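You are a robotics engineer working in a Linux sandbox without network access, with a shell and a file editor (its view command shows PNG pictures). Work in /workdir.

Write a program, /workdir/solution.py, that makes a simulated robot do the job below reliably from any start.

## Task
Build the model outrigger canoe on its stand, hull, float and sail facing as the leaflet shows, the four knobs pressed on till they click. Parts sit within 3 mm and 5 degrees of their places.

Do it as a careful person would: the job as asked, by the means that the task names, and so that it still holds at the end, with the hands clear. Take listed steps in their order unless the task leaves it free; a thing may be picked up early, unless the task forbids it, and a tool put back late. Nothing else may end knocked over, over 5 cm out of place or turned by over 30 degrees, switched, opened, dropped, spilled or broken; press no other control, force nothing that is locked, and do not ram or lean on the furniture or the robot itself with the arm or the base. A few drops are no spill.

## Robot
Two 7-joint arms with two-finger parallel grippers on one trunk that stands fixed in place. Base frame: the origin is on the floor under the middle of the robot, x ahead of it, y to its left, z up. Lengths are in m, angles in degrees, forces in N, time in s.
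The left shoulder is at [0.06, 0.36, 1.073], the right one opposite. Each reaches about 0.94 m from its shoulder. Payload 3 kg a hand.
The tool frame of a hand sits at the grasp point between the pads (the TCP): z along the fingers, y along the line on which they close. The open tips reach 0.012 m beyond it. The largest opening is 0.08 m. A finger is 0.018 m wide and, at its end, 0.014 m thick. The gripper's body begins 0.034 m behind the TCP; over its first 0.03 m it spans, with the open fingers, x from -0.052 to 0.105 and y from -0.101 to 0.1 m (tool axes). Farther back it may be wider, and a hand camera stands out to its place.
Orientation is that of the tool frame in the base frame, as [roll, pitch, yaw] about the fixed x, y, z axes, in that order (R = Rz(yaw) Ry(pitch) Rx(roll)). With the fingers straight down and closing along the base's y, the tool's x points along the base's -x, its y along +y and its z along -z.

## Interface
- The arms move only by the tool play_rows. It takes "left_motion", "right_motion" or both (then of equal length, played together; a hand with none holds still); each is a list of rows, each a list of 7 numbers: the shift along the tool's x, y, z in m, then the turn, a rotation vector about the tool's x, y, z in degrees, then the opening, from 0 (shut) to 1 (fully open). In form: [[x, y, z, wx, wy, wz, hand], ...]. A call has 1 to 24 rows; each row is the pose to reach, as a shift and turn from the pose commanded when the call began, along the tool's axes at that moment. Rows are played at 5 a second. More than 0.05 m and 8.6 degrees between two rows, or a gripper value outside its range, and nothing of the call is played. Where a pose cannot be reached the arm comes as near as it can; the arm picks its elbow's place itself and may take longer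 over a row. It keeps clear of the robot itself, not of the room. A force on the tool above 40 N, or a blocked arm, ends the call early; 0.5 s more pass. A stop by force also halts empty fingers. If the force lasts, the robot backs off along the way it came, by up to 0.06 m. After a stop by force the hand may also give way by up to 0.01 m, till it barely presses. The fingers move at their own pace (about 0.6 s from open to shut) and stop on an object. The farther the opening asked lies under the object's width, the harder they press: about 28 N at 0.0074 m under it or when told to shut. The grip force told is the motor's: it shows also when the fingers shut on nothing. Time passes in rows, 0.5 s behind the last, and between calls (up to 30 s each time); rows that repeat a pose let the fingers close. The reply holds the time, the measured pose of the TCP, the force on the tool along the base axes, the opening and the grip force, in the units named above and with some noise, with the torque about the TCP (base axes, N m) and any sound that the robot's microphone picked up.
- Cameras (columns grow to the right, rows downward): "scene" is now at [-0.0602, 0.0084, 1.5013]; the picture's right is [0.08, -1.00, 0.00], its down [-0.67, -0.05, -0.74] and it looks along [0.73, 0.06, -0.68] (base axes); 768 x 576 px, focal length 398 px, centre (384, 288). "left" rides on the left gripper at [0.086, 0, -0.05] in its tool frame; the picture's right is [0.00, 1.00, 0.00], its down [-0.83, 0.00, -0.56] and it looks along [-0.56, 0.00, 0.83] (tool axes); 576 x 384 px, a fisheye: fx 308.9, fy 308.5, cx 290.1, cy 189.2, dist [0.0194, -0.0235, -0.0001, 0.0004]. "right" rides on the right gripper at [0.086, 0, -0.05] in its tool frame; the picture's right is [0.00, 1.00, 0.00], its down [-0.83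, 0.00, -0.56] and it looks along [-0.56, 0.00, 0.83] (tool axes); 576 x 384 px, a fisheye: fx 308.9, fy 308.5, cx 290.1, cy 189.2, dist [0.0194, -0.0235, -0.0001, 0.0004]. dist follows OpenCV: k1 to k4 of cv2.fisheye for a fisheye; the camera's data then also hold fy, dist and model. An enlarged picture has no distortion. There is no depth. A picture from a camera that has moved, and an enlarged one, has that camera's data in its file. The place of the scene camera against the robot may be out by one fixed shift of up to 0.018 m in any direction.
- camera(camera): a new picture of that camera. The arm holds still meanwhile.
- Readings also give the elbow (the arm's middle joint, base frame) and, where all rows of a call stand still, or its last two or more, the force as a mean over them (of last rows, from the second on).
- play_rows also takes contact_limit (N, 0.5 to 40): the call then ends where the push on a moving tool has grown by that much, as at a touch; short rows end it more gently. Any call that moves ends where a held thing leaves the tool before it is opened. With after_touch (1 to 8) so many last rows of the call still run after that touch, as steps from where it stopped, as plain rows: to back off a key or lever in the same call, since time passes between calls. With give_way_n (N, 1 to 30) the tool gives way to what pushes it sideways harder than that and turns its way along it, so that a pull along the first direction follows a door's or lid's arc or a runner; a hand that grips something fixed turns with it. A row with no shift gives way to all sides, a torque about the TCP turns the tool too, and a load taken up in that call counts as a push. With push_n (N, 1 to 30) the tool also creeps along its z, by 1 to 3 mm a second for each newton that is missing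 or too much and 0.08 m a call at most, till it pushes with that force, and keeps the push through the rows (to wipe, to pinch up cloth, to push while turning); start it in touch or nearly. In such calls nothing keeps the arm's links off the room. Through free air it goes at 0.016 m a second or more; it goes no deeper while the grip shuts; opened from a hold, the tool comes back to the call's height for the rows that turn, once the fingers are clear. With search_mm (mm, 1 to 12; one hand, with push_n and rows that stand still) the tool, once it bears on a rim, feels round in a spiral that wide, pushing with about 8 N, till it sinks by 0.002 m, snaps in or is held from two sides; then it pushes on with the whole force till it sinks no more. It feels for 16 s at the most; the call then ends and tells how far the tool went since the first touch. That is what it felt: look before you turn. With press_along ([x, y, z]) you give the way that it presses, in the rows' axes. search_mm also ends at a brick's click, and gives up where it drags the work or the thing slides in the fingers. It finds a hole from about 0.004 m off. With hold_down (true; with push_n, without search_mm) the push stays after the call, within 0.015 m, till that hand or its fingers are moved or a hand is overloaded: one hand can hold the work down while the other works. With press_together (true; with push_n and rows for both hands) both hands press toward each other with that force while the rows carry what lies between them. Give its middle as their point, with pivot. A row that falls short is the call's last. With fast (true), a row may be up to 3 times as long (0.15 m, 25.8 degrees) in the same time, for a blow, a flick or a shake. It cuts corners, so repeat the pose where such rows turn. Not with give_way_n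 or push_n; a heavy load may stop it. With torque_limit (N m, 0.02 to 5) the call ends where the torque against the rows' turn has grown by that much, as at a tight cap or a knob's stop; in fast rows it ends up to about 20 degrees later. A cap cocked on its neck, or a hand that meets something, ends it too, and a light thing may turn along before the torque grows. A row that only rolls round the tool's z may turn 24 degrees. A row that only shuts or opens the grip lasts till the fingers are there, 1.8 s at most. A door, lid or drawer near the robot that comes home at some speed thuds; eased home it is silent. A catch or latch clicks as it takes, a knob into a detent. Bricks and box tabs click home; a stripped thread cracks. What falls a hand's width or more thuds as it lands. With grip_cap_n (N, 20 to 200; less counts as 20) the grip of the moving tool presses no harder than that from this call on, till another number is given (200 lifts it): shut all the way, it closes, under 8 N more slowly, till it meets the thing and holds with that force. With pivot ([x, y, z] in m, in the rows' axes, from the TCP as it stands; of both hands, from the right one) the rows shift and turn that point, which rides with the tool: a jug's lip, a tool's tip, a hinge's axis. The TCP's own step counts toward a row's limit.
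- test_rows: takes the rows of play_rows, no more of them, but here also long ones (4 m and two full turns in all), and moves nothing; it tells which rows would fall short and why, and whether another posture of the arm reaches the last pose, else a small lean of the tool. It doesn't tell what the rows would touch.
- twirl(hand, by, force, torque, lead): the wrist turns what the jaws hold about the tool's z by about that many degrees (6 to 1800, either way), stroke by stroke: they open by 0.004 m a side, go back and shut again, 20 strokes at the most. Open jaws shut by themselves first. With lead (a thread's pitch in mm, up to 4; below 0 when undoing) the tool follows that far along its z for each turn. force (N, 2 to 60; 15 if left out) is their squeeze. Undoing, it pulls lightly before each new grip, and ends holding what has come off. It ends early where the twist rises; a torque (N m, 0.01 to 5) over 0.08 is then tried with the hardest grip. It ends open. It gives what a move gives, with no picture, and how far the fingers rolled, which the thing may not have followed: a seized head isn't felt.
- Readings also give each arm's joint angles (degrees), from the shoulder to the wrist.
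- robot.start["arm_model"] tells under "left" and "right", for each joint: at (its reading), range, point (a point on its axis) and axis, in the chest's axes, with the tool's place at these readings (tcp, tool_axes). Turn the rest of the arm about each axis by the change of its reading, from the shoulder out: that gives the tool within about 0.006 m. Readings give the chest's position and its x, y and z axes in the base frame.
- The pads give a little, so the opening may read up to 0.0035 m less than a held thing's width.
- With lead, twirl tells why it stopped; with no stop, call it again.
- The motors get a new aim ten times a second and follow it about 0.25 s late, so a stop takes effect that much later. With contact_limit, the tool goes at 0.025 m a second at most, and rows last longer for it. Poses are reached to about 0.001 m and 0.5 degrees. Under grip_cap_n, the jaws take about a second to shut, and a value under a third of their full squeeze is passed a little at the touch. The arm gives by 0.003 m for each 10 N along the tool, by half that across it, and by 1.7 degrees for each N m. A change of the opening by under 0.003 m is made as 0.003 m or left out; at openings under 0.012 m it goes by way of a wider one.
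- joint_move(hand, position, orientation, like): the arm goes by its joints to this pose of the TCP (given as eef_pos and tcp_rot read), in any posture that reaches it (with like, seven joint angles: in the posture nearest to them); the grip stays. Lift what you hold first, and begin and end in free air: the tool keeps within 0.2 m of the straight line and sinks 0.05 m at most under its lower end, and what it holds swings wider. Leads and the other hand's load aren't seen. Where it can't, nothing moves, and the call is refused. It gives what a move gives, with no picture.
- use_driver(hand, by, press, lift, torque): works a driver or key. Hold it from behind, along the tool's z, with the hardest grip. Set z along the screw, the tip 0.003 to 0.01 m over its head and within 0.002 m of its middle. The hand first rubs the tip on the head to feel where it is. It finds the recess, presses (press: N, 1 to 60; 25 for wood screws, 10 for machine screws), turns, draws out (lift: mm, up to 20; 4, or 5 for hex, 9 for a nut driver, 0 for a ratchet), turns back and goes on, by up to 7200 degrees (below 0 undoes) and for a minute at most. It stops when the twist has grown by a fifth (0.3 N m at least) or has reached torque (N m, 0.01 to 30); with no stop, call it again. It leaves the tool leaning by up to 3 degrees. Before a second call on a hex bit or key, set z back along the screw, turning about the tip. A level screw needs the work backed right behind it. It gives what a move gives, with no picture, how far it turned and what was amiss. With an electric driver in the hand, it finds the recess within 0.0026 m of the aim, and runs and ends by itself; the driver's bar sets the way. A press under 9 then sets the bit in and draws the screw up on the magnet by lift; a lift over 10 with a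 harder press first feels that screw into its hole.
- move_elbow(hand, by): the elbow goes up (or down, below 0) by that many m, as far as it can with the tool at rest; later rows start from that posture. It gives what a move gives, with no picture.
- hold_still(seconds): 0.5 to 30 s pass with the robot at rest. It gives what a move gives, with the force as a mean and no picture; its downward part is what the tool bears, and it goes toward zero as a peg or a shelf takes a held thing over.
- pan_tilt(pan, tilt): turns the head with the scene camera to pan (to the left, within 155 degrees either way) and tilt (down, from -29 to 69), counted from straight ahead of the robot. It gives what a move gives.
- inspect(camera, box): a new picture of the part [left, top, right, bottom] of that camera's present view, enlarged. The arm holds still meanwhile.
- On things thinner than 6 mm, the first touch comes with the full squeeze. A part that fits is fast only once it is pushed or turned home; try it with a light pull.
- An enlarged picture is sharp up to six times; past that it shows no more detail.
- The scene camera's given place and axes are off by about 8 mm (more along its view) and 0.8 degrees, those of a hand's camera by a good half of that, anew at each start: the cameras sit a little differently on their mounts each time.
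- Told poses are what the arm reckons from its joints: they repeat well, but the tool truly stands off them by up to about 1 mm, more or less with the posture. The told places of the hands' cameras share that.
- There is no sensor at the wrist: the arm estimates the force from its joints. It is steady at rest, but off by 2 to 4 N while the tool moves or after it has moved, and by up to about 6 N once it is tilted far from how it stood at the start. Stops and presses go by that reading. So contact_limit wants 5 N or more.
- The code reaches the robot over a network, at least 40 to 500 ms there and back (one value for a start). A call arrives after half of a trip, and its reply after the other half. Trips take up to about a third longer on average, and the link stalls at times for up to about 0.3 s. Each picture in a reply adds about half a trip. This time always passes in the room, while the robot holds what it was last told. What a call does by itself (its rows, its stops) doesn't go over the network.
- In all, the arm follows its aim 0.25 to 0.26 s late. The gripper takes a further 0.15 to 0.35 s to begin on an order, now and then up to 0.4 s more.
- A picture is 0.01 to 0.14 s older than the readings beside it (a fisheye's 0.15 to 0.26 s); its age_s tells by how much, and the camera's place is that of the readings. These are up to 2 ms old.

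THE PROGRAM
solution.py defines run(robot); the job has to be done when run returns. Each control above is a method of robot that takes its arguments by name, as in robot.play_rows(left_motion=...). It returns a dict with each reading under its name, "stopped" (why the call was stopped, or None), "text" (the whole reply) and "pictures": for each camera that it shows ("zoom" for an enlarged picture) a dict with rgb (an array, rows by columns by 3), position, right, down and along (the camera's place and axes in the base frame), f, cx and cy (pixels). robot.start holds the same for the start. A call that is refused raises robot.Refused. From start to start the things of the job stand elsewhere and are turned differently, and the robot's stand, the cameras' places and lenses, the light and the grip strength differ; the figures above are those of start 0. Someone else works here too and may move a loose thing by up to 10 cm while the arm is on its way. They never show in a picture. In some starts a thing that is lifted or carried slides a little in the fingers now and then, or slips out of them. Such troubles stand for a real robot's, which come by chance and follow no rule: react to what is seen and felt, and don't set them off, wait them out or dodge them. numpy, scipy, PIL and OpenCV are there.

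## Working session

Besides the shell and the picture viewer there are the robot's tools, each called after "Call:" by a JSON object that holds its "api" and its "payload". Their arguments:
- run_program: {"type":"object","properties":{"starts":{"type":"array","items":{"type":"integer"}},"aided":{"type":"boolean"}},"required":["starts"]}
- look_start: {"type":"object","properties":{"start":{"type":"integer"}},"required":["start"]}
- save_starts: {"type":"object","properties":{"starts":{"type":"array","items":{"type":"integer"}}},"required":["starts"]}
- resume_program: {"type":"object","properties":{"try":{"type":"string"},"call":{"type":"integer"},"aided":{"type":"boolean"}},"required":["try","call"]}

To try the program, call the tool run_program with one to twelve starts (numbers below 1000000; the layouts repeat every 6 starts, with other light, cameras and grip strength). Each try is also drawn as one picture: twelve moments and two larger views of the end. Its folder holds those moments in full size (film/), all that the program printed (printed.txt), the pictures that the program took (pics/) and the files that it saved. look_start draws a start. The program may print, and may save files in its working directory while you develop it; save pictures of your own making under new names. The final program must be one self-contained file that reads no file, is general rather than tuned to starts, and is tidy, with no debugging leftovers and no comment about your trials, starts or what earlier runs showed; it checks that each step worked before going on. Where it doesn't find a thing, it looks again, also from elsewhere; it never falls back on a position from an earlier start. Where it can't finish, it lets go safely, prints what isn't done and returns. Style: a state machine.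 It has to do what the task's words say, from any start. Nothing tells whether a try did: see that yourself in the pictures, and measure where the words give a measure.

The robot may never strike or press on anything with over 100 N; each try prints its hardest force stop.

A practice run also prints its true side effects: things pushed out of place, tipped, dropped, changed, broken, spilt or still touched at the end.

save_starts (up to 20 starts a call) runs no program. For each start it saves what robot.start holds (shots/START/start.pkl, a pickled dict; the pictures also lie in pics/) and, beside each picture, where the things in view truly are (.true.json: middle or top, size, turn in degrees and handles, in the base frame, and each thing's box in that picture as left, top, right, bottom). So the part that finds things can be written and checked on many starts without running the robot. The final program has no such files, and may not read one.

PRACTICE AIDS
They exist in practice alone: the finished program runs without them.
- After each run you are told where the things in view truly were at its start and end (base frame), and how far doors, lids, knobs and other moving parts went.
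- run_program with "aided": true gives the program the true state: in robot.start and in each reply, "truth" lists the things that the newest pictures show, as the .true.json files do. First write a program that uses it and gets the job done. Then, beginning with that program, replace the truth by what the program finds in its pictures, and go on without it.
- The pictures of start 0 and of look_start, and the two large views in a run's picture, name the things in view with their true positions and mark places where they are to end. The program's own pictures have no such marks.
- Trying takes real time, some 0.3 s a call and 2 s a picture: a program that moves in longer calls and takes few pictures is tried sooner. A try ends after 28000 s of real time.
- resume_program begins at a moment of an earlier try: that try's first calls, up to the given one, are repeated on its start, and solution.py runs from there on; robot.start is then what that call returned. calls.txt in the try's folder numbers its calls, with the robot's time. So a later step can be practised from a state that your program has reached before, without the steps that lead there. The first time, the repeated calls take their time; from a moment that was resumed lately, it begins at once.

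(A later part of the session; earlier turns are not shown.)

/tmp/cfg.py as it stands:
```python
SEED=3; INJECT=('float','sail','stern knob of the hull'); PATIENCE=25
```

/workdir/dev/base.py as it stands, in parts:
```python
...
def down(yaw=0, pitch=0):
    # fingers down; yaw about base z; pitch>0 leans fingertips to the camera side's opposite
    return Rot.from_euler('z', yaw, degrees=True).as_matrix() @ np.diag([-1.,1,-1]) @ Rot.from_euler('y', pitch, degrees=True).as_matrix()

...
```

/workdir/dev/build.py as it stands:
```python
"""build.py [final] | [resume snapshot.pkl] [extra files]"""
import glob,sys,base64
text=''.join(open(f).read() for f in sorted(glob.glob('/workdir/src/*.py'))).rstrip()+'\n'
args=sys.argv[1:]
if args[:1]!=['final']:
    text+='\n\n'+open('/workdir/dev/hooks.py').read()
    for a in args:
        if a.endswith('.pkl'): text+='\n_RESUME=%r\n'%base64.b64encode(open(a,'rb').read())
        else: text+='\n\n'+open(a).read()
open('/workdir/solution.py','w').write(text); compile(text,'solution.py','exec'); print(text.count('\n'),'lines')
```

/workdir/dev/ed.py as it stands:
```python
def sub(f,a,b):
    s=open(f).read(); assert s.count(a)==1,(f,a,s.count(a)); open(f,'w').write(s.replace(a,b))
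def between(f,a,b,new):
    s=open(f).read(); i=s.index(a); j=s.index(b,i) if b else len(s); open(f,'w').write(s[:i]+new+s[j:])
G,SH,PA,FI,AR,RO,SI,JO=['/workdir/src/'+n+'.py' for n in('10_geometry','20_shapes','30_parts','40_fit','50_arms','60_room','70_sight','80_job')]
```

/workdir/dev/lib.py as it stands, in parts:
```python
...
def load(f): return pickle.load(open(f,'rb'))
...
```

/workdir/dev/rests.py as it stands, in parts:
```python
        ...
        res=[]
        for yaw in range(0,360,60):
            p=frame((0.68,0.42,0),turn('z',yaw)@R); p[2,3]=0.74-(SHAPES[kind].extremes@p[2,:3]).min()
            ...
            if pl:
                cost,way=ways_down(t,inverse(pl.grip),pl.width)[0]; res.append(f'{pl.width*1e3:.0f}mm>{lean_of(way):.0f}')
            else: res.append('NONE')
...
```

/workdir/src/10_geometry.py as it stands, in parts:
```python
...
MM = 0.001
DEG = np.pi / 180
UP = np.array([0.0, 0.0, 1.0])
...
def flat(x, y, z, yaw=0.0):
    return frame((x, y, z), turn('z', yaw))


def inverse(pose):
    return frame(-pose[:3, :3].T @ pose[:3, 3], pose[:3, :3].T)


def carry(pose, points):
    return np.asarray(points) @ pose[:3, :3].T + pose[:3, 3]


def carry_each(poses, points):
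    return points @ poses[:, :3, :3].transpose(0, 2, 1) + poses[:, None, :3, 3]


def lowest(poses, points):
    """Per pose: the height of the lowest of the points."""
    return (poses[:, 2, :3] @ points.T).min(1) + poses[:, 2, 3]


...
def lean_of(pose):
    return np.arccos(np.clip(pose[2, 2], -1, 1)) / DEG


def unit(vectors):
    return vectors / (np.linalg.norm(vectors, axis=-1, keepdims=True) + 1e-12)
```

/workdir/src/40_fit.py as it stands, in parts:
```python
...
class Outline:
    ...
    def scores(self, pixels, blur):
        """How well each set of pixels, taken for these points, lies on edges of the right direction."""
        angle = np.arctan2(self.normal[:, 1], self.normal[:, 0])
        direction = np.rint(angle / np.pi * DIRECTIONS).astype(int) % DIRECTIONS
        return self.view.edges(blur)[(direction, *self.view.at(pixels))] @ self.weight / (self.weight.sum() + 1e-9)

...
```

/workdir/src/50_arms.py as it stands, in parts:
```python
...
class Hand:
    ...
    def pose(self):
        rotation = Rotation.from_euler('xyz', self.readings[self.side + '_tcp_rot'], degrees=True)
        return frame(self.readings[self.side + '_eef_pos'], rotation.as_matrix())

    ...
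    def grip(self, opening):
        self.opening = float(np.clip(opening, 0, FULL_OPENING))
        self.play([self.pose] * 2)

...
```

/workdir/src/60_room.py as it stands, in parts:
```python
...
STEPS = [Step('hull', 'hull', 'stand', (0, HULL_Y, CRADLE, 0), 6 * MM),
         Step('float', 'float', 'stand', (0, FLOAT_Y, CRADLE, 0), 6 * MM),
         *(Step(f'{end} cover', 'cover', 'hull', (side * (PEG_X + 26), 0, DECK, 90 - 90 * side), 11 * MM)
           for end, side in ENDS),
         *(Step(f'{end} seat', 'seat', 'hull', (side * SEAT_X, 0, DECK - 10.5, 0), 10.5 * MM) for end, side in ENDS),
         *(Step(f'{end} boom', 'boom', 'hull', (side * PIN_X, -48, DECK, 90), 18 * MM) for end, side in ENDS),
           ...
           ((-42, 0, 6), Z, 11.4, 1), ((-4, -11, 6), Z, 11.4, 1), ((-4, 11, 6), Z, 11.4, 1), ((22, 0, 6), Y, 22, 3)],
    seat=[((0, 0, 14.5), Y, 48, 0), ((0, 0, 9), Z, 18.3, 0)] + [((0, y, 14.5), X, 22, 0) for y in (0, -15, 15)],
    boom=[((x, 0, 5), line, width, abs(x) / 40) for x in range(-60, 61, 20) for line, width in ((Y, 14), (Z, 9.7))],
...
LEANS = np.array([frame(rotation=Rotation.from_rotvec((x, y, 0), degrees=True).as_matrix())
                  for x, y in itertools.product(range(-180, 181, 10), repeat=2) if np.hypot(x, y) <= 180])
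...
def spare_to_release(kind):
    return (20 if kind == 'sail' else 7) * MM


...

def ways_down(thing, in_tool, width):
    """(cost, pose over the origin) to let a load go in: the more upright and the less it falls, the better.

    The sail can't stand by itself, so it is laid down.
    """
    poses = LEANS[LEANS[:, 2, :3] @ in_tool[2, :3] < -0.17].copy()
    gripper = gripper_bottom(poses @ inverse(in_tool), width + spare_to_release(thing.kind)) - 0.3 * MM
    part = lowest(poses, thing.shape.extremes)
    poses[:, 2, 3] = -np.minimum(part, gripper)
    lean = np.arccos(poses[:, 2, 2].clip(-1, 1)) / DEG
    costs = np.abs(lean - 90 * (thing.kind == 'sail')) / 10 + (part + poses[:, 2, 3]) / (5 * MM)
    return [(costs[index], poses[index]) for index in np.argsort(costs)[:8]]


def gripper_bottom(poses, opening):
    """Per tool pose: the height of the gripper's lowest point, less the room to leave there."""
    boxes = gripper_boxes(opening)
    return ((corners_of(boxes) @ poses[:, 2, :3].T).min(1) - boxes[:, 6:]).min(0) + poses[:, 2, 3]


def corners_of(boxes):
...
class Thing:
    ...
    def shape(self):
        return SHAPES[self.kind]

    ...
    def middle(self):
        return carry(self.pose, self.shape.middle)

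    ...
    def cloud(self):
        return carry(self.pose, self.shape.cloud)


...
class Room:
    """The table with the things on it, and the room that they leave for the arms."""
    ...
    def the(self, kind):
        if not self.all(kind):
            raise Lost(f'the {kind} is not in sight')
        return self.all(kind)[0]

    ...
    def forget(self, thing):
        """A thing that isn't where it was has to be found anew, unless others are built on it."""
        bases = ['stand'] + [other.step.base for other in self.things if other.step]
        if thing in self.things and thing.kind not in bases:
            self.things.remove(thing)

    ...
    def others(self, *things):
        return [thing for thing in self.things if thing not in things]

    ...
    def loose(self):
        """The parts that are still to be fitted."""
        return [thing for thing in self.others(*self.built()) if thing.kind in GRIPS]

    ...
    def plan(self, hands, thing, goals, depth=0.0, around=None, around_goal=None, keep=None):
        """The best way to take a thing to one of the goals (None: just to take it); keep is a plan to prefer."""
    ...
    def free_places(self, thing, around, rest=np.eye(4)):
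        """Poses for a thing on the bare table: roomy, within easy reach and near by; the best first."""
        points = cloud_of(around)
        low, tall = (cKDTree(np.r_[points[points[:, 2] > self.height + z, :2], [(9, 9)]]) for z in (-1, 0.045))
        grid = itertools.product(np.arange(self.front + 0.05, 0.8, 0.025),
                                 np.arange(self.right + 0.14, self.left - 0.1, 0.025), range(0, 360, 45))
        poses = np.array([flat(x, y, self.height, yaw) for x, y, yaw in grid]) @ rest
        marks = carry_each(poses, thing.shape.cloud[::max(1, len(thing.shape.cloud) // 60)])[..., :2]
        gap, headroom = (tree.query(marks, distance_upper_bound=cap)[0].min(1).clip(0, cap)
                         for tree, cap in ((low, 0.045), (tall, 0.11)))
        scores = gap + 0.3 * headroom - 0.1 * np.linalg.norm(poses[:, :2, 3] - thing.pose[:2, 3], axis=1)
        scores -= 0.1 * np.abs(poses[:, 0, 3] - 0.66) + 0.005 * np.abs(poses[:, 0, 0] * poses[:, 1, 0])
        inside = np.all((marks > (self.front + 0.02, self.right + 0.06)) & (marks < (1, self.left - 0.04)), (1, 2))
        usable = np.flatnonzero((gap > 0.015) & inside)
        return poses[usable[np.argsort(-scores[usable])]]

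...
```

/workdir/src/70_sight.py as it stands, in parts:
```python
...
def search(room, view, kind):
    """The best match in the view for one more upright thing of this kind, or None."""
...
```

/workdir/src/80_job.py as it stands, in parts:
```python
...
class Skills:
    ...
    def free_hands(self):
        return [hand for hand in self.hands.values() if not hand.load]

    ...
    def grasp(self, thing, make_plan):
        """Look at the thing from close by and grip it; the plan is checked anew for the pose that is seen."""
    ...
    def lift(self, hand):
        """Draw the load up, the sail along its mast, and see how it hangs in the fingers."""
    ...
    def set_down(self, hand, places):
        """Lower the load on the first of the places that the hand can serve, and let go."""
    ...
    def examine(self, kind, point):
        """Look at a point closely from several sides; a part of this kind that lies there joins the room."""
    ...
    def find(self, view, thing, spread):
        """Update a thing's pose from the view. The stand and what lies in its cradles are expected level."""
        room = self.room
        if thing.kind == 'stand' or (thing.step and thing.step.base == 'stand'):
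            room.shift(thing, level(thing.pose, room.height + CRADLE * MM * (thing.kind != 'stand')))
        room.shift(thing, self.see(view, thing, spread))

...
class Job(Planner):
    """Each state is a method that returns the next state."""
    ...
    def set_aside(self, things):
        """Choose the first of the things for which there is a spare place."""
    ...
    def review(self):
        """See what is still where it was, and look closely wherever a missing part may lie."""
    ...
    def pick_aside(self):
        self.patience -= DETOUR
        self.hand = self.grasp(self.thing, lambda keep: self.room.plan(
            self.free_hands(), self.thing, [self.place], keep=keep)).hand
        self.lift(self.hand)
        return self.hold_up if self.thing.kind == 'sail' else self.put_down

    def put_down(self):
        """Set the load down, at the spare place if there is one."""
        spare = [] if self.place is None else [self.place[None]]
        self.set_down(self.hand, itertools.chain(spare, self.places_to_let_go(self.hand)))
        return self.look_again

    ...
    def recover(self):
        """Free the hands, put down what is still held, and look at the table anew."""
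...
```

```bash
cd /workdir; sed -n '1,16p;36,66p' runs/050_start53/log.txt | cut -c1-170; grep -E "^==|RECOG" runs/050_start53/log.txt | tail -16 | cut -c1-130; tail -75 runs/050_start53/log.txt | head -0; python3 - <<'EOF'
import re
L=open('/workdir/runs/050_start53/log.txt').read().split('\n')
for i,l in enumerate(L):
    if 'contact_limit' in l: print(L[i-2][50:130],'|',' '.join(l.split()[7:11]),l[l.find('F ['):][:50],'|',L[i+2][L[i+2].find('['):][:22])
EOF
```

```text
== put_down stern cover (call 231, 1s cpu)
c232 381.3 play_rows l 12  [745.8 419.5 842. ] yaw 22 F [ 0.3  1.2 -2.7] w 12.0 g 31 j3 18 j7 12 ey 0.44 
c233 382.7 joint_move l   [746.4 419.7 842.3] yaw 22 F [-1.   1.2 -2. ] w 12.0 g 31 j3 0 j7 0 ey 0.39 
c234 384.9 play_rows l 8  [711.6 456.9 852.8] yaw -16 F [ 2.3  1.6 -1.6] w 12.0 g 30 j3 24 j7 -59 ey 0.48 
c235 386.2 joint_move l   [711.6 457.2 853. ] yaw -16 F [ 1.2  2.6 -1.7] w 12.0 g 31 j3 13 j7 -63 ey 0.45 
c236 387.4 joint_move l   [712.  457.1 853.5] yaw -16 F [ 2.7  1.9 -2.9] w 12.0 g 31 j3 1 j7 -67 ey 0.43 
c237 389.2 play_rows l 6  [685.1 487.4 860.2] yaw -44 F [ 3.1  1.7 -1.3] w 12.0 g 31 j3 5 j7 -89 ey 0.48 
c238 390.9 play_rows l 5  [677.2 496.7 824.4] yaw -54 F [ 3.7  1.9 -2.2] w 12.0 g 31 j3 6 j7 -94 ey 0.50 
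c240 view 1 left f=255
   fit cover q 0.82 p 0.71 c 0.74 n 197 d [-0.1  -0.5  -0.4  -0.5  -0.16  0.49] at [654.4 500.9 787.2] 168.7 [-42.9 -17.6]
   fit cover q 0.80 p 0.83 c 0.69 n 233 d [ 0.25 -1.31 -1.09  3.69  1.06  0.  ] at [654.8 500.1 786.5] 164.1 [-42.4 -19.7]
c241 394.2 play_rows l 3  [677.2 495.9 811.6] yaw -54 F [ 2.1  2.5 -0.7] w 12.0 g 31 j3 6 j7 -94 ey 0.50 
c242 395.7 play_rows l 4 {'contact_limit': 8} [677.3 496.1 804.2] yaw -54 F [ 2.9  2.  -0.8] w 12.0 g 31 j3 6 j7 -94 ey 0.50 
c243 397.0 play_rows l 2  [677.2 496.4 804. ] yaw -54 F [ 2.5  2.2 -0.9] w 19.9 g 0 j3 6 j7 -94 ey 0.50 
c244 398.5 play_rows l 4  [682.6 524.4 823.1] yaw -54 F [ 0.8  1.2 -0.9] w 19.9 g 0 j3 6 j7 -93 ey 0.51 
== look_again stern cover (call 244, 6s cpu)
== pick_aside stern cover (call 265, 16s cpu)
c266 438.0 play_rows l 3  [629.8 484.9 882.9] yaw 134 F [ 1.2  3.2 -1.6] w 23.0 g 0 j3 12 j7 73 ey 0.43 
c267 439.4 play_rows l 4  [649.5 451.9 814.3] yaw 134 F [ 1.   2.  -2.6] w 23.0 g 0 j3 21 j7 46 ey 0.47 
c268 440.6 joint_move l   [649.2 452.4 814.4] yaw 135 F [ 3.7  2.9 -4. ] w 23.0 g 0 j3 10 j7 45 ey 0.44 
c269 441.8 joint_move l   [650.1 451.6 814.3] yaw 135 F [ 1.9  1.8 -4.7] w 23.0 g 0 j3 2 j7 45 ey 0.42 
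c271 view 6 left f=456
   fit cover q 0.76 p 0.75 c 0.99 n 168 d [-0.03  0.46  0.41 -0.31 -1.22 -0.03] at [653.7 456.4 754.8] 134.2 [-41.  -40.1]
c272 444.7 play_rows l 1  [648.6 453.6 795.5] yaw 134 F [ 2.5  1.8 -2.9] w 23.0 g 0 j3 2 j7 40 ey 0.43 
c274 view 7 left f=397
   fit cover q 0.79 p 0.79 c 1.00 n 168 d [ 0.08 -0.21 -0.43 -0.12 -0.4   0.14] at [653.8 456.2 755. ] 134.3 [-40.9 -40.2]
c275 447.4 play_rows l 2  [648.6 453.3 781.4] yaw 134 F [ 2.4  2.1 -1.8] w 23.0 g 0 j3 3 j7 38 ey 0.43 
c276 448.7 play_rows l 3  [648.9 452.5 769.5] yaw 134 F [ 1.8  0.5 -2.5] w 23.0 g 0 j3 1 j7 37 ey 0.43 
c277 450.1 play_rows l 2  [648.8 452.5 769.6] yaw 134 F [ 1.7  0.2 -2.1] w 11.5 g 31 j3 1 j7 37 ey 0.43 
c278 451.8 play_rows l 5  [663.2 452.7 791.2] yaw 134 F [ 1.3  1.1 -3.5] w 11.5 g 31 j3 1 j7 41 ey 0.42 
c280 view 8 left f=323
   fit cover q 0.89 p 0.88 c 1.00 n 129 d [ 0.09 -0.62  1.14 -0.34  0.06 -0.18] at [668.4 455.8 777.8] 134.3 [-41.  -40.1]
== put_down stern cover (call 280, 19s cpu)
c281 460.3 play_rows l 6  [665.2 455.7 814.4] yaw 116 F [ 2.3  1.4 -1.6] w 11.5 g 31 j3 -6 j7 58 ey 0.42 
c282 462.1 play_rows l 5  [666.7 459.5 816.5] yaw 98 F [ 0.6  1.6 -0.2] w 11.5 g 31 j3 -10 j7 62 ey 0.41 
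c283 463.8 play_rows l 5  [668.7 461.8 819.1] yaw 76 F [ 1.2  2.  -1.6] w 11.5 g 31 j3 -13 j7 58 ey 0.38 
c284 465.6 play_rows l 6  [670.8 466.8 823.5] yaw 53 F [-0.3 -0.6  0.6] w 11.5 g 31 j3 -17 j7 50 ey 0.34 
c285 467.0 joint_move l   [671.2 467.6 823.7] yaw 53 F [-0.6 -0.2 -1.6] w 11.5 g 31 j3 -1 j7 56 ey 0.38 
c286 468.6 play_rows l 4  [672.  468.5 825.5] yaw 35 F [-2.7 -0.3 -0.4] w 11.5 g 31 j3 -5 j7 54 ey 0.35 
c287 469.6 play_rows l 2  [673.1 469.8 805.8] yaw 35 F [-1.5 -1.4 -0.7] w 11.5 g 31 j3 -5 j7 55 ey 0.35 
c289 view 9 left f=319
   fit cover q 0.86 p 0.86 c 0.88 n 118 d [-0.48  2.3  -2.56 -0.52  0.56  0.57] at [679.1 479.3 792.6] 11.8 [-26.4  35. ]
c290 472.3 play_rows l 2  [673.2 467.1 796.4] yaw 34 F [-1.3 -1.4 -2. ] w 11.5 g 31 j3 -5 j7 55 ey 0.35 
c291 474.0 play_rows l 5 {'contact_limit': 8} [673.4 466.8 788.4] yaw 34 F [-1.8 -0.3  0.1] w 11.5 g 31 j3 -5 j7 56 ey 0.35 
c292 475.3 play_rows l 2  [672.7 467.  787.6] yaw 35 F [-2.5 -0.4 -0.6] w 19.3 g 0 j3 -5 j7 56 ey 0.35 
c293 476.8 play_rows l 4  [682.7 446.7 814.6] yaw 35 F [-0.1 -1.  -1.7] w 19.3 g 0 j3 -5 j7 55 ey 0.34 
== look_again stern cover (call 293, 24s cpu)
== recover stern cover (call 1328, 393s cpu)
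== review stern cover (call 1329, 393s cpu)
   RECOGNISE cover [179, 180, 181, 182] (array([668.7, 467.5, 746.6]), 'lean 159', True)
== choose stern cover (call 1367, 409s cpu)
== pick_aside stern cover (call 1367, 409s cpu)
== put_down stern cover (call 1382, 412s cpu)
== look_again stern cover (call 1399, 419s cpu)
   RECOGNISE cover [187, 188, 189, 190] (array([645.5, 510.2, 763. ]), 'lean 0', False)
== choose stern cover (call 1421, 430s cpu)
== pick stern cover (call 1421, 430s cpu)
== bring stern cover (call 1434, 432s cpu)
== align stern cover (call 1438, 435s cpu)
== enter stern cover (call 1445, 436s cpu)
== seat stern cover (call 1448, 437s cpu)
== check stern cover (call 1451, 437s cpu)
== fitted stern cover (call 1453, 437s cpu)
1.31 -1.09  3.69  1.06  0.  ] at [654.8 500.1 786.5] 164.1 [-42.4 -19.7] | [677.3 496.1 804.2] yaw F [ 2.9  2.  -0.8] w 12.0 g 31 j3 6 j7 -94 ey 0.50 | [682.6 524.4 823.1] ya
2.3  -2.56 -0.52  0.56  0.57] at [679.1 479.3 792.6] 11.8 [-26.4  35. ] | [673.4 466.8 788.4] yaw F [-1.8 -0.3  0.1] w 11.5 g 31 j3 -5 j7 56 ey 0.35 | [682.7 446.7 814.6] ya
.61  0.02 -0.95 -0.71 -0.96] at [679.9 474.7 783.8] -14.0 [35.  26.5] | [650.3 484. 794.9] yaw F [-1.4 -1.1 -1.1] w 12.0 g 31 j3 -1 j7 20 ey 0.37 | [644.9 458.7 818.3] ya
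0.23  0.92 -1.    2.08  1.09] at [680.9 501.2 784.3] 84.1 [-17.2  36.5] | [671.8 470.6 795.5] yaw F [-2.9 -2.1 -0.3] w 12.0 g 31 j3 12 j7 -128 ey 0. | [686.1 449.7 820.5] ya
0.11 -0.02 -1.42 -0.63 -0.16] at [654.1 501.5 783.3] 172.6 [-36.5 -16.9] | [686.2 496.9 797.5] yaw F [2.3 0.6 0.7] w 12.0 g 32 j3 14 j7 -75 ey 0.48  | [686.3 496.  837.2] ya
0.07  0.15 -0.87 -0.26 -0.07] at [654.4 500.7 783.4] 172.0 [-36.2 -17.5] | [685.4 494.9 796.4] yaw F [ 2.5 -0.3  1.5] w 12.0 g 31 j3 10 j7 -75 ey 0.4 | [685.4 495.6 835.5] ya
0.03  0.03 -1.12 -0.54 -0.36] at [654.1 502.4 782.7] 171.5 [-36.6 -16.9] | [685.5 493.4 795.7] yaw F [4.5 0.6 0.4] w 12.0 g 31 j3 10 j7 -75 ey 0.46  | [685.3 493.6 836.1] ya
0.46 -0.22 -0.3  -0.12 -0.55] at [653.9 500.5 782.9] 171.1 [-36.2 -17.5] | [685.3 493.3 795.1] yaw F [ 0.4  0.6 -0.1] w 12.0 g 31 j3 10 j7 -75 ey 0.4 | [685.5 493.3 834.7] ya
0.    0.05 -0.98 -0.45 -0.3 ] at [654.1 500.8 783.1] 171.7 [-36.2 -17.3] | [685. 494.3 795.6] yaw F [ 0.3  0.2 -0.1] w 12.0 g 31 j3 10 j7 -75 ey 0.4 | [685.5 494.5 835.6] ya
0.24 -0.06  0.16  0.   -0.02] at [679.  476.6 794.9] 11.1 [-26.3  34.9] | [673.2 469. 787.6] yaw F [-2.3 -1.6  2.6] w 11.5 g 31 j3 -2 j7 57 ey 0.36 | [684.  448.8 813. ] ya
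.58  0.26 -0.53 -0.19 -0.46] at [679.  501.1 787.8] -13.4 [42.9 17.3] | [656.1 506.8 804.2] yaw F [-1.6 -1.7 -1.2] w 12.0 g 31 j3 -10 j7 6 ey 0.33 | [655.4 475.8 820.3] ya
0.06 -0.04  0.23 -0.71 -0.14] at [680.3 552.1 782.7] -97.7 [ 17.3 -36.4] | [685.4 583.3 796.3] yaw F [ 1.3  1.  -2.2] w 12.0 g 31 j3 12 j7 -44 ey 0.5 | [671.5 604.  820.3] ya
0.03  0.02  0.01  0.33 -0.1 ] at [679.  550.8 783.1] 81.3 [-18.1  36.1] | [674.1 520.7 796.6] yaw F [-2.6 -1.5  0.2] w 12.0 g 31 j3 12 j7 -135 ey 0. | [692.3 503.2 820.1] ya
0.08  0.08  0.15 -0.82 -0.11] at [653.5 551.6 784. ] -98.3 [ 17.4 -36.2] | [660.6 582.2 796.1] yaw F [ 2.8  0.1 -0.4] w 12.0 g 31 j3 3 j7 -49 ey 0.50 | [645.9 602.6 820. ] ya
1.81 -1.12  2.25  1.48 -1.64] at [680.1 549.8 783.5] 164.6 [-34.8 -27. ] | [708.1 546.3 797.6] yaw F [ 3.4  0.3 -2. ] w 12.0 g 31 j3 15 j7 -76 ey 0.5 | [712.2 571.9 820.5] ya
0.04 -0.02 -0.28  0.43 -0.08] at [678.9 526.4 782.7] 81.8 [-17.8  36.1] | [674.2 495.4 796.6] yaw F [-0.5 -0.4 -0.8] w 12.0 g 30 j3 0 j7 -136 ey 0.3 | [692.8 478.1 821.1] ya
0.02 -0.06  0.3  -0.74 -0.35] at [654.6 526.5 784.5] -98.4 [ 17.3 -36.3] | [658.9 557.1 796.9] yaw F [ 0.5  0.2 -2.8] w 12.0 g 31 j3 1 j7 -61 ey 0.47 | [639.6 574.9 821.1] ya
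0.17 -0.15  0.23 -0.48 -0.14] at [653.9 527.  783. ] -99.0 [ 17.6 -36.5] | [661.6 557.7 795.4] yaw F [ 2.2  2.1 -1. ] w 12.0 g 31 j3 15 j7 -46 ey 0.5 | [646.9 577.9 819.1] ya
0.18 -0.06  0.39 -1.63  0.42] at [679.7 526.6 783.5] 76.5 [-27.8  34.5] | [671.9 496.5 797.5] yaw F [1.1 0.1 0.3] w 12.0 g 31 j3 -0 j7 -140 ey 0.40  | [672.6 496.6 837.9] ya
0.07  0.11  0.16 -0.78  0.07] at [653.7 526.3 783. ] -97.8 [ 17.3 -35.9] | [660.7 557.4 795.9] yaw F [ 2.5  1.2 -1.3] w 12.0 g 31 j3 0 j7 -50 ey 0.48 | [646.8 578.1 820.6] ya
0.15 -0.13  0.26 -0.42  0.01] at [653.9 527.3 782.9] -98.5 [ 17.5 -36.5] | [661.6 557.9 795.9] yaw F [ 4.   2.4 -3.3] w 12.0 g 31 j3 14 j7 -47 ey 0.5 | [646.4 577.5 819.7] ya
2.87 -1.1  -1.13  0.15 -1.3 ] at [679.4 522.7 786.1] 167.6 [-43.2 -15.7] | [702.6 521.6 805.5] yaw F [ 3.6  1.6 -2.4] w 12.0 g 31 j3 8 j7 -90 ey 0.52 | [707.7 550.2 825.6] ya
-0.71  0.31  0.52 -0.13  0.29] at [654.4 501.1 796.8] 90.4 [ -0.1 -44.1] | [654.4 508. 829.2] yaw F [ 3.4  2.3 -3. ] w 7.6 g 31 j3 2 j7 -142 ey 0.52 | [654.1 508.  869.3] ya
```

```bash
cd /workdir; python3 - <<'EOF'
import re,glob
for f in sorted(glob.glob('runs/0[2-4]*/log.txt')):
    L=open(f).read().split('\n'); out=[]; st=''
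    for i,l in enumerate(L):
        if l.startswith('=='): st=l.split()[1]; call=re.search(r'call (\d+)',l).group(1)
        m=re.search(r"RECOGNISE (\w+) .*'lean (\d+)', (\w+)",l)
        if m and (m.group(3)=='True' or st=='look_again'): out.append(f"{'->' if st=='look_again' else m.group(1)+':'}{m.group(2)}@{call}")
    if out: print(f[5:-8],' '.join(out))
EOF
```

```text
039_start30 cover:0@142 seat:179@370
040_start0 boom:88@327 knob:52@467
040_start1 boom:87@318 boom:89@373 knob:87@509 sail:91@805
040_start3 knob:180@445 knob:89@507 sail:90@802
041_start2 seat:75@79 hull:76@215
041_start3 float:101@107 float:102@159 sail:90@973
041_start4 knob:88@454
041_start5 float:76@162
042_start2 ->0@349
043_start5 ->0@220
044_start37 seat:76@243 ->76@305 ->0@354 sail:90@716
044_start44 hull:77@212
047_start44 ->36@366 ->75@404 ->63@448 ->75@492 hull:75@555 ->63@639 ->0@706
048_start44 ->0@375
049_start53 cover:90@179 ->148@244
```

```bash
cd /workdir; export OMP_NUM_THREADS=1 OPENBLAS_NUM_THREADS=1; cat > /tmp/e.py <<'EOF'
exec(open('/workdir/dev/ed.py').read())
between(RO,'def ways_down(','def gripper_bottom(','''def ways_down(thing, in_tool, width):
    """(cost, pose) to let a load go in, so that it tips upright onto the origin: the less it has to fall, the better.

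    The sail can't stand by itself, so it is laid down. A cover rolls onto its side unless it tips off its wide end,
    with no finger under it.
    """
    poses, corners = LEANS[LEANS[:, 2, :3] @ in_tool[2, :3] < -0.17].copy(), thing.shape.extremes
    tools, ups = poses @ inverse(in_tool), poses[:, 2, :3]
    gripper = gripper_bottom(tools, width + spare_to_release(thing.kind)) - 0.3 * MM
    pivots = corners[(ups @ corners.T).argmin(1)]
    turned = np.einsum('nij,nj->ni', poses[:, :3, :3], pivots)
    fall = np.maximum(0, turned[:, 2] - gripper)
    poses[:, :3, 3] = np.c_[pivots[:, :2], fall] - turned
    costs = np.abs(np.arccos(ups[:, 2].clip(-1, 1)) / DEG - 90 * (thing.kind == 'sail')) / 10 + fall / (5 * MM)
    if thing.kind == 'cover':
        costs += 20 * (np.abs(ups[:, 1]) + np.maximum(0, -ups[:, 0]) + np.maximum(0, np.abs(tools[:, 2, 1]) - 0.35))
    return [(costs[index], poses[index]) for index in np.argsort(costs)[:8]]


''')
sub(RO,'''        poses = np.array([flat(x, y, self.height, yaw) for x, y, yaw in grid]) @ rest
        marks = carry_each(poses, thing.shape.cloud[::max(1, len(thing.shape.cloud) // 60)])[..., :2]
''','''        poses = np.array([flat(x, y, self.height, yaw) for x, y, yaw in grid])
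        marks = np.r_[thing.shape.cloud, carry(rest, thing.shape.cloud)][::1 + len(thing.shape.cloud) // 40]
        marks = carry_each(poses, marks)[..., :2]
''')
sub(RO,'''        return poses[usable[np.argsort(-scores[usable])]]''','''        return poses[usable[np.argsort(-scores[usable])]] @ rest''')
sub(RO,'''"""Poses for a thing on the bare table: roomy, within easy reach and near by; the best first."""''','''"""Poses for a thing on the bare table, with room to tip upright, in easy reach and near by; the best first."""''')
sub(RO,'''    seat=[((0, 0, 14.5), Y, 48, 0), ((0, 0, 9), Z, 18.3, 0)] + [((0, y, 14.5), X, 22, 0) for y in (0, -15, 15)],''','''    seat=[((0, 0, 14.5), Y, 48, 0), ((0, 0, 4), Y, 30.5, 1), ((0, 0, 9), Z, 18.3, 0)]
    + [((0, y, 14.5), X, 22, 0) for y in (0, -15, 15)],''')
EOF
python3 /tmp/e.py; sed -i "s/res.append(f'{pl.width\*1e3:.0f}mm>{lean_of(way):.0f}')/res.append(f'{pl.width*1e3:.0f}mm>{lean_of(way):.0f} {way[2,:2].round(1)} f{lowest(way[None],t.shape.extremes)[0]*1e3:.0f}')/; s/range(0,360,60)/range(0,360,90)/" dev/rests.py; (python3 dev/rests.py cover knob > /tmp/s1.txt 2>&1 & python3 dev/rests.py seat boom > /tmp/s2.txt 2>&1; wait); cat /tmp/s1.txt /tmp/s2.txt
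```

```text
cover [-0. -0.  1.] n 46 lean 0 grips 181 ['8mm>0 [0. 0.] f0', '8mm>0 [0. 0.] f0', '8mm>0 [0. 0.] f0', '8mm>0 [0. 0.] f0']
cover [-0.22 -0.98  0.  ] n 28 lean 90 grips 149 ['11mm>73 [ 0.9 -0.3] f0', '11mm>71 [ 0.9 -0.1] f0', '11mm>80 [1. 0.] f0', '11mm>80 [1. 0.] f0']
cover [-0.22  0.98  0.01] n 27 lean 90 grips 146 ['11mm>80 [1. 0.] f3', '11mm>80 [1. 0.] f3', '11mm>71 [0.9 0.1] f4', '11mm>80 [1. 0.] f3']
cover [ 0.36  0.   -0.93] n 19 lean 159 grips 167 ['8mm>60 [0.9 0. ] f0', '8mm>50 [0.8 0. ] f1', '8mm>80 [1. 0.] f0', '8mm>50 [0.8 0. ] f1']
knob [ 1.  0. -0.] n 69 lean 90 grips 69 ['16mm>32 [ 0.2 -0.5] f2', '16mm>22 [ 0.2 -0.3] f3', '16mm>22 [ 0.2 -0.3] f3', '16mm>22 [ 0.2 -0.3] f3']
knob [ 0.74  0.   -0.67] n 24 lean 132 grips 68 ['16mm>67 [0.4 0.8] f2', '16mm>58 [0.4 0.7] f2', '16mm>67 [0.4 0.8] f2', '16mm>67 [0.4 0.8] f2']
knob [0. 0. 1.] n 18 lean 0 grips 268 ['16mm>0 [0. 0.] f0', '16mm>0 [0. 0.] f0', '16mm>0 [0. 0.] f0', '16mm>0 [0. 0.] f0']
knob [ 0.  0. -1.] n 9 lean 180 grips 511 ['16mm>112 [-0.8 -0.4] f3', '16mm>113 [ 0.7 -0.7] f1', '16mm>110 [0.9 0. ] f1', '16mm>110 [0.9 0. ] f1']
seat [-0. -0.  1.] n 44 lean 0 grips 268 ['48mm>0 [0. 0.] f0', '22mm>0 [0. 0.] f0', '48mm>0 [0. 0.] f0', '22mm>0 [0. 0.] f0']
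seat [-0.  0. -1.] n 29 lean 180 grips 100 ['22mm>100 [-0. -1.] f0', '22mm>100 [0. 1.] f0', '22mm>100 [0. 1.] f0', '22mm>100 [-0. -1.] f0']
seat [-0.98  0.    0.2 ] n 28 lean 79 grips 128 ['48mm>10 [-0.2  0. ] f2', '48mm>20 [-0.3  0. ] f0', '48mm>10 [-0.2  0. ] f2', '48mm>10 [-0.2  0. ] f2']
seat [0.98 0.   0.2 ] n 19 lean 79 grips 126 ['48mm>10 [0.2 0. ] f4', '48mm>10 [0.2 0. ] f0', '48mm>10 [0.2 0. ] f0', '48mm>10 [0.2 0. ] f0']
boom [0. 0. 1.] n 41 lean 0 grips 140 ['14mm>0 [0. 0.] f0', '14mm>0 [0. 0.] f0', '14mm>0 [0. 0.] f0', '14mm>0 [0. 0.] f0']
boom [-0. -0. -1.] n 30 lean 180 grips 126 ['14mm>60 [0.9 0. ] f1', '14mm>70 [-0.9  0. ] f0', '14mm>60 [0.9 0. ] f1', '14mm>70 [0.9 0. ] f0']
boom [-0. -1.  0.] n 29 lean 90 grips 203 ['10mm>50 [-0.6 -0.5] f0', '10mm>50 [ 0.6 -0.5] f0', '10mm>50 [ 0.6 -0.5] f0', '10mm>50 [-0.6 -0.5] f0']
boom [-0.  1. -0.] n 19 lean 90 grips 210 ['10mm>45 [-0.6  0.3] f0', '10mm>45 [0.6 0.3] f0', '10mm>45 [0.6 0.3] f0', '10mm>45 [-0.6  0.3] f0']
boom [-1.  0.  0.] n 1 lean 90 grips 1039 ['14mm>10 [-0.2  0. ] f0', '14mm>10 [-0.2  0. ] f0', '14mm>10 [-0.2  0. ] f0', '14mm>20 [-0.3  0. ] f0']
```

```bash
cd /workdir; cat > dev/righting.py <<'EOF'
# practice only: lay parts on their sides and see how the righting goes
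TARGETS=dict(cover=[(-.22,.98,0),(-.22,-.98,0)],seat=[(0.5,0,-.87),(.98,0,.2)],knob=[(1,0,0),(.6,0,-.8)],boom=[(0,1,0),(0,-1,0)],float=[(0,1,0),(0,-1,0)])
def _up(t): return '%.0f%s'%(lean_of(t.pose),'' if lean_of(t.pose)<3 else str(t.pose[2,:2].round(1).tolist()).replace(' ',''))
def _find(self,kind,point):
    t=self.examine(kind,point)
    if t: return t
    before=list(self.room.things); self.review()
    return next((t for t in self.room.things if t not in before and t.kind==kind),None)
def _case(self,kind,target,out):
    room=self.room; hands=self.free_hands()
    ts=[t for t in room.loose() if t.kind==kind and not t.astray and room.plan(hands,t,[None])]
    if not ts: return out.append('none')
    thing=self.thing=min(ts,key=lambda t:t.middle[0]); self.place=None
    hand=self.hand=self.grasp(thing,lambda keep: room.plan(hands,thing,[None],keep=keep)).hand; self.lift(hand)
    it=hand.load.in_tool; poses=LEANS[LEANS[:,2,:3]@it[2,:3]<-0.2].copy()
    off=np.arccos(np.clip(poses[:,2,:3]@unit(np.array(target,float)),-1,1))
    poses[:,2,3]=-np.minimum(lowest(poses,thing.shape.extremes),gripper_bottom(poses@inverse(it),hand.width+0.012)-MM)
    def batches():
        for r in poses[np.argsort(off)[:12]]:
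            b=room.free_places(thing,room.others(thing),r); yield b[b[:,0,3]>0.63]
    self.set_down(hand,batches()); hand.grip(0.08)
    room.forget(thing); thing=_find(self,kind,thing.middle); out.append(thing and _up(thing))
    for n in range(4):
        if not thing or not thing.astray: return
        if not self.set_aside([thing]): return out.append('NOGRIP')
        self.pick_aside(); w=self.hand.width; self.put_down(); out.append(f'({w*1e3:.0f}mm {_up(thing)} c{_N["call"]})')
        room.forget(thing); thing=_find(self,kind,thing.middle); out.append(thing and _up(thing))
def _exp(self):
    global _BACK
    seed=int(abs(self.hands['left'].lens['f'])*1000); self.step=STEPS[2]; self.state_name='exp'
    self.track=lambda: [self.room.the('stand')]
    if seed%2: Room.way_off=lambda s,h,f=Room.way_off: f(s,h) if h.load.thing.kind!='boom' else UP*0.04
    for n,kind in enumerate(KINDS):
        out=[]
        try: _case(self,kind,TARGETS[kind][(seed//2+KINDS[:n].count(kind))%2],out)
        except Trouble as e:
            out.append('T:'+str(e)[:40])
            try:
                s=self.recover()
                if s.__name__=='put_down': s()
                self.review()
            except Trouble as e: out.append('TT:'+str(e)[:40])
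        print(kind+('/up' if kind=='boom' and seed%2 else ''),*out)
Job.choose=_exp
_review=Job.review
EOF
echo "KINDS=['cover','seat','boom','knob','cover','boom','seat']" > /tmp/cfg.py; python3 dev/build.py /tmp/cfg.py dev/righting.py
```

```text
2532 lines
```

Call:
{"api": "run_program", "payload": {"starts": [0,1,3,4,5,8]}}

```text
start 0: the program ran to its end; ended at 985 s after 525 calls; force stops 0; side effects: none; picture: runs/051_start0/film.png
truly, at the start (base frame, m): canoe stand middle [0.804, 0.092, 0.751], turned -93.0 degrees; canoe hull middle [0.643, 0.061, 0.772], turned -81.0 degrees; outrigger float middle [0.865, 0.28, 0.772], turned 0.0 degrees; canoe sail middle [0.852, -0.254, 0.859], turned 155.0 degrees; deck cover middle [0.826, 0.35, 0.763], turned 163.0 degrees; canoe seat middle [0.606, 0.308, 0.749], turned -85.0 degrees; cross boom middle [0.788, -0.093, 0.745], turned -10.0 degrees; deck cover middle [0.842, 0.444, 0.763], turned 35.0 degrees; canoe seat middle [0.707, 0.4, 0.749], turned -92.0 degrees; cross boom middle [0.809, -0.151, 0.745], turned 2.0 degrees; boom knob middle [0.655, -0.194, 0.747], turned 160.0 degrees; boom knob middle [0.641, -0.245, 0.747], turned 145.0 degrees; boom knob middle [0.697, -0.166, 0.747], turned 165.0 degrees; boom knob middle [0.706, -0.224, 0.747], turned 162.0 degrees; mast holder middle [0.796, -0.229, 0.756], turned 155.0 degrees; leaflet middle [1.037, 0.025, 0.873], turned -88.0 degrees
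truly, at the end (base frame, m): canoe stand middle [0.804, 0.092, 0.751], turned -93.0 degrees; canoe hull middle [0.643, 0.061, 0.772], turned -81.0 degrees; outrigger float middle [0.865, 0.28, 0.772], turned 0.0 degrees; canoe sail middle [0.852, -0.254, 0.859], turned 155.0 degrees; deck cover middle [0.639, 0.561, 0.763], turned -123.0 degrees; canoe seat middle [0.644, 0.41, 0.749], turned -94.0 degrees; cross boom middle [0.677, -0.417, 0.747], turned 179.0 degrees; deck cover middle [0.842, 0.444, 0.763], turned 35.0 degrees; canoe seat middle [0.707, 0.4, 0.749], turned -92.0 degrees; cross boom middle [0.809, -0.151, 0.745], turned 2.0 degrees; boom knob middle [0.654, -0.194, 0.747], turned 160.0 degrees; boom knob middle [0.669, -0.149, 0.748], turned 144.0 degrees; boom knob middle [0.697, -0.166, 0.747], turned 165.0 degrees; boom knob middle [0.706, -0.224, 0.747], turned 162.0 degrees
cover 0
seat 76[-1.0,-0.0] (48mm 10[-0.2,0.0] c175) 0
boom 0
knob 62[-0.7,-0.5] T:no grip on the knob holds up at a closer
cover 0
boom 87[-0.0,1.0] NOGRIP
seat 180[-0.0,-0.0] T:no grip on the seat holds up at a closer

start 1: the program ran to its end; ended at 1084 s after 708 calls; force stops 0; side effects: none; picture: runs/051_start1/film.png
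truly, at the start (base frame, m): canoe stand middle [0.829, 0.074, 0.751], turned -77.0 degrees; canoe hull middle [0.624, 0.056, 0.772], turned -91.0 degrees; outrigger float middle [0.812, 0.268, 0.772], turned -1.0 degrees; canoe sail middle [0.85, -0.276, 0.859], turned 153.0 degrees; deck cover middle [0.874, 0.346, 0.763], turned -153.0 degrees; canoe seat middle [0.78, 0.332, 0.749], turned -109.0 degrees; cross boom middle [0.802, -0.104, 0.745], turned -8.0 degrees; deck cover middle [0.804, 0.46, 0.763], turned 37.0 degrees; canoe seat middle [0.63, 0.388, 0.749], turned -99.0 degrees; cross boom middle [0.805, -0.15, 0.745], turned 2.0 degrees; boom knob middle [0.598, -0.184, 0.747], turned 168.0 degrees; boom knob middle [0.681, -0.155, 0.747], turned 169.0 degrees; boom knob middle [0.636, -0.168, 0.747], turned 179.0 degrees; boom knob middle [0.667, -0.217, 0.747], turned 169.0 degrees; mast holder middle [0.796, -0.249, 0.756], turned 153.0 degrees
truly, at the end (base frame, m): canoe stand middle [0.829, 0.074, 0.751], turned -77.0 degrees; canoe hull middle [0.624, 0.056, 0.772], turned -91.0 degrees; outrigger float middle [0.812, 0.268, 0.772], turned -1.0 degrees; canoe sail middle [0.85, -0.276, 0.859], turned 153.0 degrees; deck cover middle [0.874, 0.346, 0.763], turned -153.0 degrees; canoe seat middle [0.78, 0.332, 0.749], turned -109.0 degrees; cross boom middle [0.653, -0.443, 0.747], turned -178.0 degrees; deck cover middle [0.721, 0.498, 0.763], turned 168.0 degrees; canoe seat middle [0.58, 0.379, 0.749], turned 90.0 degrees; cross boom middle [0.636, -0.345, 0.745], turned 25.0 degrees; boom knob middle [0.658, 0.015, 0.747], turned 9.0 degrees; boom knob middle [0.681, -0.155, 0.747], turned 169.0 degrees; boom knob middle [0.636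, -0.168, 0.747], turned 179.0 degrees; boom knob middle [0.667, -0.217, 0.747], turned 169.0 degrees
cover T:the cover left the left hand
seat 76[-1.0,-0.0] (48mm 10[-0.2,0.0] c162) 3[0.1,-0.0] (21mm 0 c207) 0
boom 81[0.0,1.0] NOGRIP
knob 0
cover 0
boom 0
seat 180[-0.0,0.0] (21mm 110[0.0,0.9] c533) 180[-0.0,0.0] (21mm 110[0.0,0.9] c582) 180[0.0,0.0] (21mm 110[0.0,-0.9] c633) 179[-0.0,0.0] (21mm 110[0.0,0.9] c683) 180[-0.0,0.0]

start 3: the program ran to its end; ended at 1022 s after 606 calls; force stops 0; side effects: none; picture: runs/051_start3/film.png
truly, at the start (base frame, m): canoe stand middle [0.808, 0.098, 0.751], turned -98.0 degrees; canoe hull middle [0.662, 0.077, 0.772], turned -91.0 degrees; outrigger float middle [0.843, 0.269, 0.772], turned -2.0 degrees; canoe sail middle [0.89, -0.255, 0.859], turned 152.0 degrees; deck cover middle [0.823, 0.354, 0.763], turned -171.0 degrees; canoe seat middle [0.615, 0.337, 0.749], turned -80.0 degrees; cross boom middle [0.871, -0.083, 0.745], turned 0.0 degrees; deck cover middle [0.722, 0.469, 0.763], turned 18.0 degrees; canoe seat middle [0.825, 0.443, 0.749], turned -130.0 degrees; cross boom middle [0.795, -0.152, 0.745], turned 1.0 degrees; boom knob middle [0.579, -0.171, 0.747], turned -155.0 degrees; boom knob middle [0.742, -0.294, 0.747], turned -170.0 degrees; boom knob middle [0.722, -0.078, 0.747], turned -142.0 degrees; boom knob middle [0.675, -0.149, 0.747], turned 158.0 degrees; mast holder middle [0.836, -0.227, 0.756], turned 152.0 degrees
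truly, at the end (base frame, m): 
cover 0
seat 178[-0.0,-0.0] (21mm 110[0.0,0.9] c161) 0
boom 0
knob 89[1.0,0.3] (15mm 32[0.5,0.2] c318) 0
cover 0
boom 6[-0.0,0.1] (13mm 0 c474) T:there is no free way for the right hand TT:there is no free way for the right hand
seat 76[1.0,0.0] (48mm 10[0.2,0.0] c586) 0

start 4: the program ran to its end; ended at 1484 s after 756 calls; force stops 0; side effects: cn knob3 on the floor; picture: runs/051_start4/film.png
truly, at the start (base frame, m): canoe stand middle [0.8, 0.099, 0.751], turned -92.0 degrees; canoe hull middle [0.635, 0.071, 0.772], turned -97.0 degrees; outrigger float middle [0.833, 0.268, 0.772], turned -4.0 degrees; canoe sail middle [0.87, -0.212, 0.859], turned -153.0 degrees; deck cover middle [0.925, 0.349, 0.763], turned 180.0 degrees; canoe seat middle [0.824, 0.335, 0.749], turned -54.0 degrees; cross boom middle [0.776, -0.07, 0.745], turned 0.0 degrees; deck cover middle [0.827, 0.451, 0.763], turned -20.0 degrees; canoe seat middle [0.707, 0.359, 0.749], turned -120.0 degrees; cross boom middle [0.808, -0.151, 0.745], turned 0.0 degrees; boom knob middle [0.677, -0.199, 0.747], turned -176.0 degrees; boom knob middle [0.669, -0.166, 0.747], turned 175.0 degrees; boom knob middle [0.733, -0.107, 0.747], turned -155.0 degrees; boom knob middle [0.618, -0.224, 0.747], turned -153.0 degrees; mast holder middle [0.815, -0.24, 0.756], turned -153.0 degrees
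truly, at the end (base frame, m): canoe stand middle [0.8, 0.099, 0.751], turned -92.0 degrees; canoe hull middle [0.635, 0.071, 0.772], turned -97.0 degrees; outrigger float middle [0.833, 0.268, 0.772], turned -4.0 degrees; canoe sail middle [0.87, -0.212, 0.859], turned -153.0 degrees; deck cover middle [0.925, 0.349, 0.763], turned 180.0 degrees; canoe seat middle [0.824, 0.335, 0.749], turned -54.0 degrees; cross boom middle [0.633, -0.378, 0.745], turned -75.0 degrees; deck cover middle [0.607, 0.518, 0.763], turned -163.0 degrees; canoe seat middle [0.674, 0.377, 0.749], turned -90.0 degrees; cross boom middle [0.808, -0.151, 0.745], turned 0.0 degrees; boom knob middle [0.677, -0.199, 0.747], turned -176.0 degrees; boom knob middle [0.669, -0.166, 0.747], turned 175.0 degrees; boom knob middle [0.733, -0.107, 0.747], turned -155.0 degrees; boom knob middle [0.25, 0.032, 0.008], turned 171.0 degrees; mast holder middle [0.815, -0.24, 0.756], turned -153.0 degrees; leaflet middle [1.072, 0.0, 0.873], turned -92.0 degrees
cover 0
seat 90[-1.0,0.0] (48mm 20[-0.3,0.0] c169) 0
boom 0
knob None
cover 0
boom 82[-0.0,1.0] (10mm 50[-0.6,0.5] c572) 0
seat T:play_rows was refused: row 3 steps farth

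start 5: the program ran to its end; ended at 1104 s after 638 calls; force stops 0; side effects: none; picture: runs/051_start5/film.png
truly, at the start (base frame, m): canoe stand middle [0.806, 0.091, 0.751], turned -96.0 degrees; canoe hull middle [0.654, 0.05, 0.772], turned -95.0 degrees; outrigger float middle [0.806, 0.269, 0.772], turned 2.0 degrees; canoe sail middle [0.859, -0.279, 0.859], turned -175.0 degrees; deck cover middle [0.792, 0.344, 0.763], turned 170.0 degrees; canoe seat middle [0.631, 0.345, 0.749], turned -79.0 degrees; cross boom middle [0.801, -0.088, 0.745], turned 0.0 degrees; deck cover middle [0.804, 0.452, 0.763], turned 34.0 degrees; canoe seat middle [0.668, 0.4, 0.749], turned -81.0 degrees; cross boom middle [0.855, -0.143, 0.745], turned 6.0 degrees; boom knob middle [0.755, -0.181, 0.747], turned -156.0 degrees; boom knob middle [0.629, -0.207, 0.747], turned 170.0 degrees; boom knob middle [0.807, -0.208, 0.747], turned -161.0 degrees; boom knob middle [0.673, -0.229, 0.747], turned 167.0 degrees; mast holder middle [0.798, -0.285, 0.756], turned -175.0 degrees
truly, at the end (base frame, m): canoe stand middle [0.806, 0.091, 0.751], turned -96.0 degrees; canoe hull middle [0.654, 0.05, 0.772], turned -95.0 degrees; outrigger float middle [0.806, 0.269, 0.772], turned 2.0 degrees; canoe sail middle [0.859, -0.279, 0.859], turned -175.0 degrees; deck cover middle [0.656, 0.596, 0.763], turned -146.0 degrees; canoe seat middle [0.678, 0.299, 0.749], turned -77.0 degrees; cross boom middle [0.65, -0.403, 0.745], turned -176.0 degrees; deck cover middle [0.804, 0.452, 0.763], turned 34.0 degrees; canoe seat middle [0.651, 0.427, 0.749], turned -98.0 degrees; cross boom middle [0.855, -0.143, 0.745], turned 6.0 degrees; boom knob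 middle [0.755, -0.181, 0.747], turned -156.0 degrees; boom knob middle [0.624, -0.274, 0.747], turned -12.0 degrees; boom knob middle [0.807, -0.208, 0.747], turned -161.0 degrees; boom knob middle [0.673, -0.229, 0.747], turned 167.0 degrees
cover T:the cover left the left hand
seat T:the seat is not where it was
boom 0
knob 48[0.7,0.2] (15mm 0 c278) 179[-0.0,0.0] (15mm 110[-0.9,0.0] c339) 89[1.0,0.2] (15mm 32[0.5,0.2] c395) 0
cover 0
boom 0
seat 90[1.0,0.0] T:the seat left the left hand

start 8: the program ran to its end; ended at 1181 s after 649 calls; force stops 0; side effects: none; picture: runs/051_start8/film.png
truly, at the start (base frame, m): canoe stand middle [0.812, 0.076, 0.751], turned -86.0 degrees; canoe hull middle [0.673, 0.027, 0.772], turned -91.0 degrees; outrigger float middle [0.95, 0.273, 0.772], turned 5.0 degrees; canoe sail middle [0.861, -0.256, 0.859], turned 171.0 degrees; deck cover middle [0.785, 0.361, 0.763], turned 176.0 degrees; canoe seat middle [0.65, 0.298, 0.749], turned -108.0 degrees; cross boom middle [0.805, -0.115, 0.745], turned -2.0 degrees; deck cover middle [0.894, 0.451, 0.763], turned 29.0 degrees; canoe seat middle [0.66, 0.367, 0.749], turned -65.0 degrees; cross boom middle [0.828, -0.168, 0.745], turned 6.0 degrees; boom knob middle [0.622, -0.21, 0.747], turned -152.0 degrees; boom knob middle [0.708, -0.278, 0.747], turned -169.0 degrees; boom knob middle [0.613, -0.061, 0.747], turned -162.0 degrees; boom knob middle [0.672, -0.232, 0.747], turned 158.0 degrees; mast holder middle [0.8, -0.246, 0.756], turned 171.0 degrees
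truly, at the end (base frame, m): canoe stand middle [0.812, 0.076, 0.751], turned -86.0 degrees; canoe hull middle [0.673, 0.027, 0.772], turned -91.0 degrees; outrigger float middle [0.95, 0.273, 0.772], turned 5.0 degrees; canoe sail middle [0.859, -0.258, 0.859], turned 175.0 degrees; deck cover middle [0.636, 0.52, 0.763], turned 137.0 degrees; canoe seat middle [0.751, 0.327, 0.749], turned -90.0 degrees; cross boom middle [0.854, -0.099, 0.745], turned -2.0 degrees; deck cover middle [0.894, 0.451, 0.763], turned 29.0 degrees; canoe seat middle [0.653, 0.329, 0.749], turned -82.0 degrees; cross boom middle [0.825, -0.168, 0.745], turned 8.0 degrees; boom knob middle [0.622, -0.21, 0.747], turned -152.0 degrees; boom knob middle [0.708, -0.278, 0.747], turned -169.0 degrees; boom knob middle [0.73, -0.241, 0.748], turned -72.0 degrees; boom knob middle [0.672, -0.232, 0.747], turned 158.0 degrees
cover 0
seat 92[-1.0,-0.0] (19mm 64[-0.7,0.6] c165) 76[1.0,-0.0] (48mm 10[0.2,0.0] c220) 0
boom T:the boom is not where it was
knob T:the right arm was stopped: stopped in ro
cover 0
boom T:the boom left the right hand
seat 78[-1.0,-0.0] (48mm 10[-0.2,0.0] c629) 0
```

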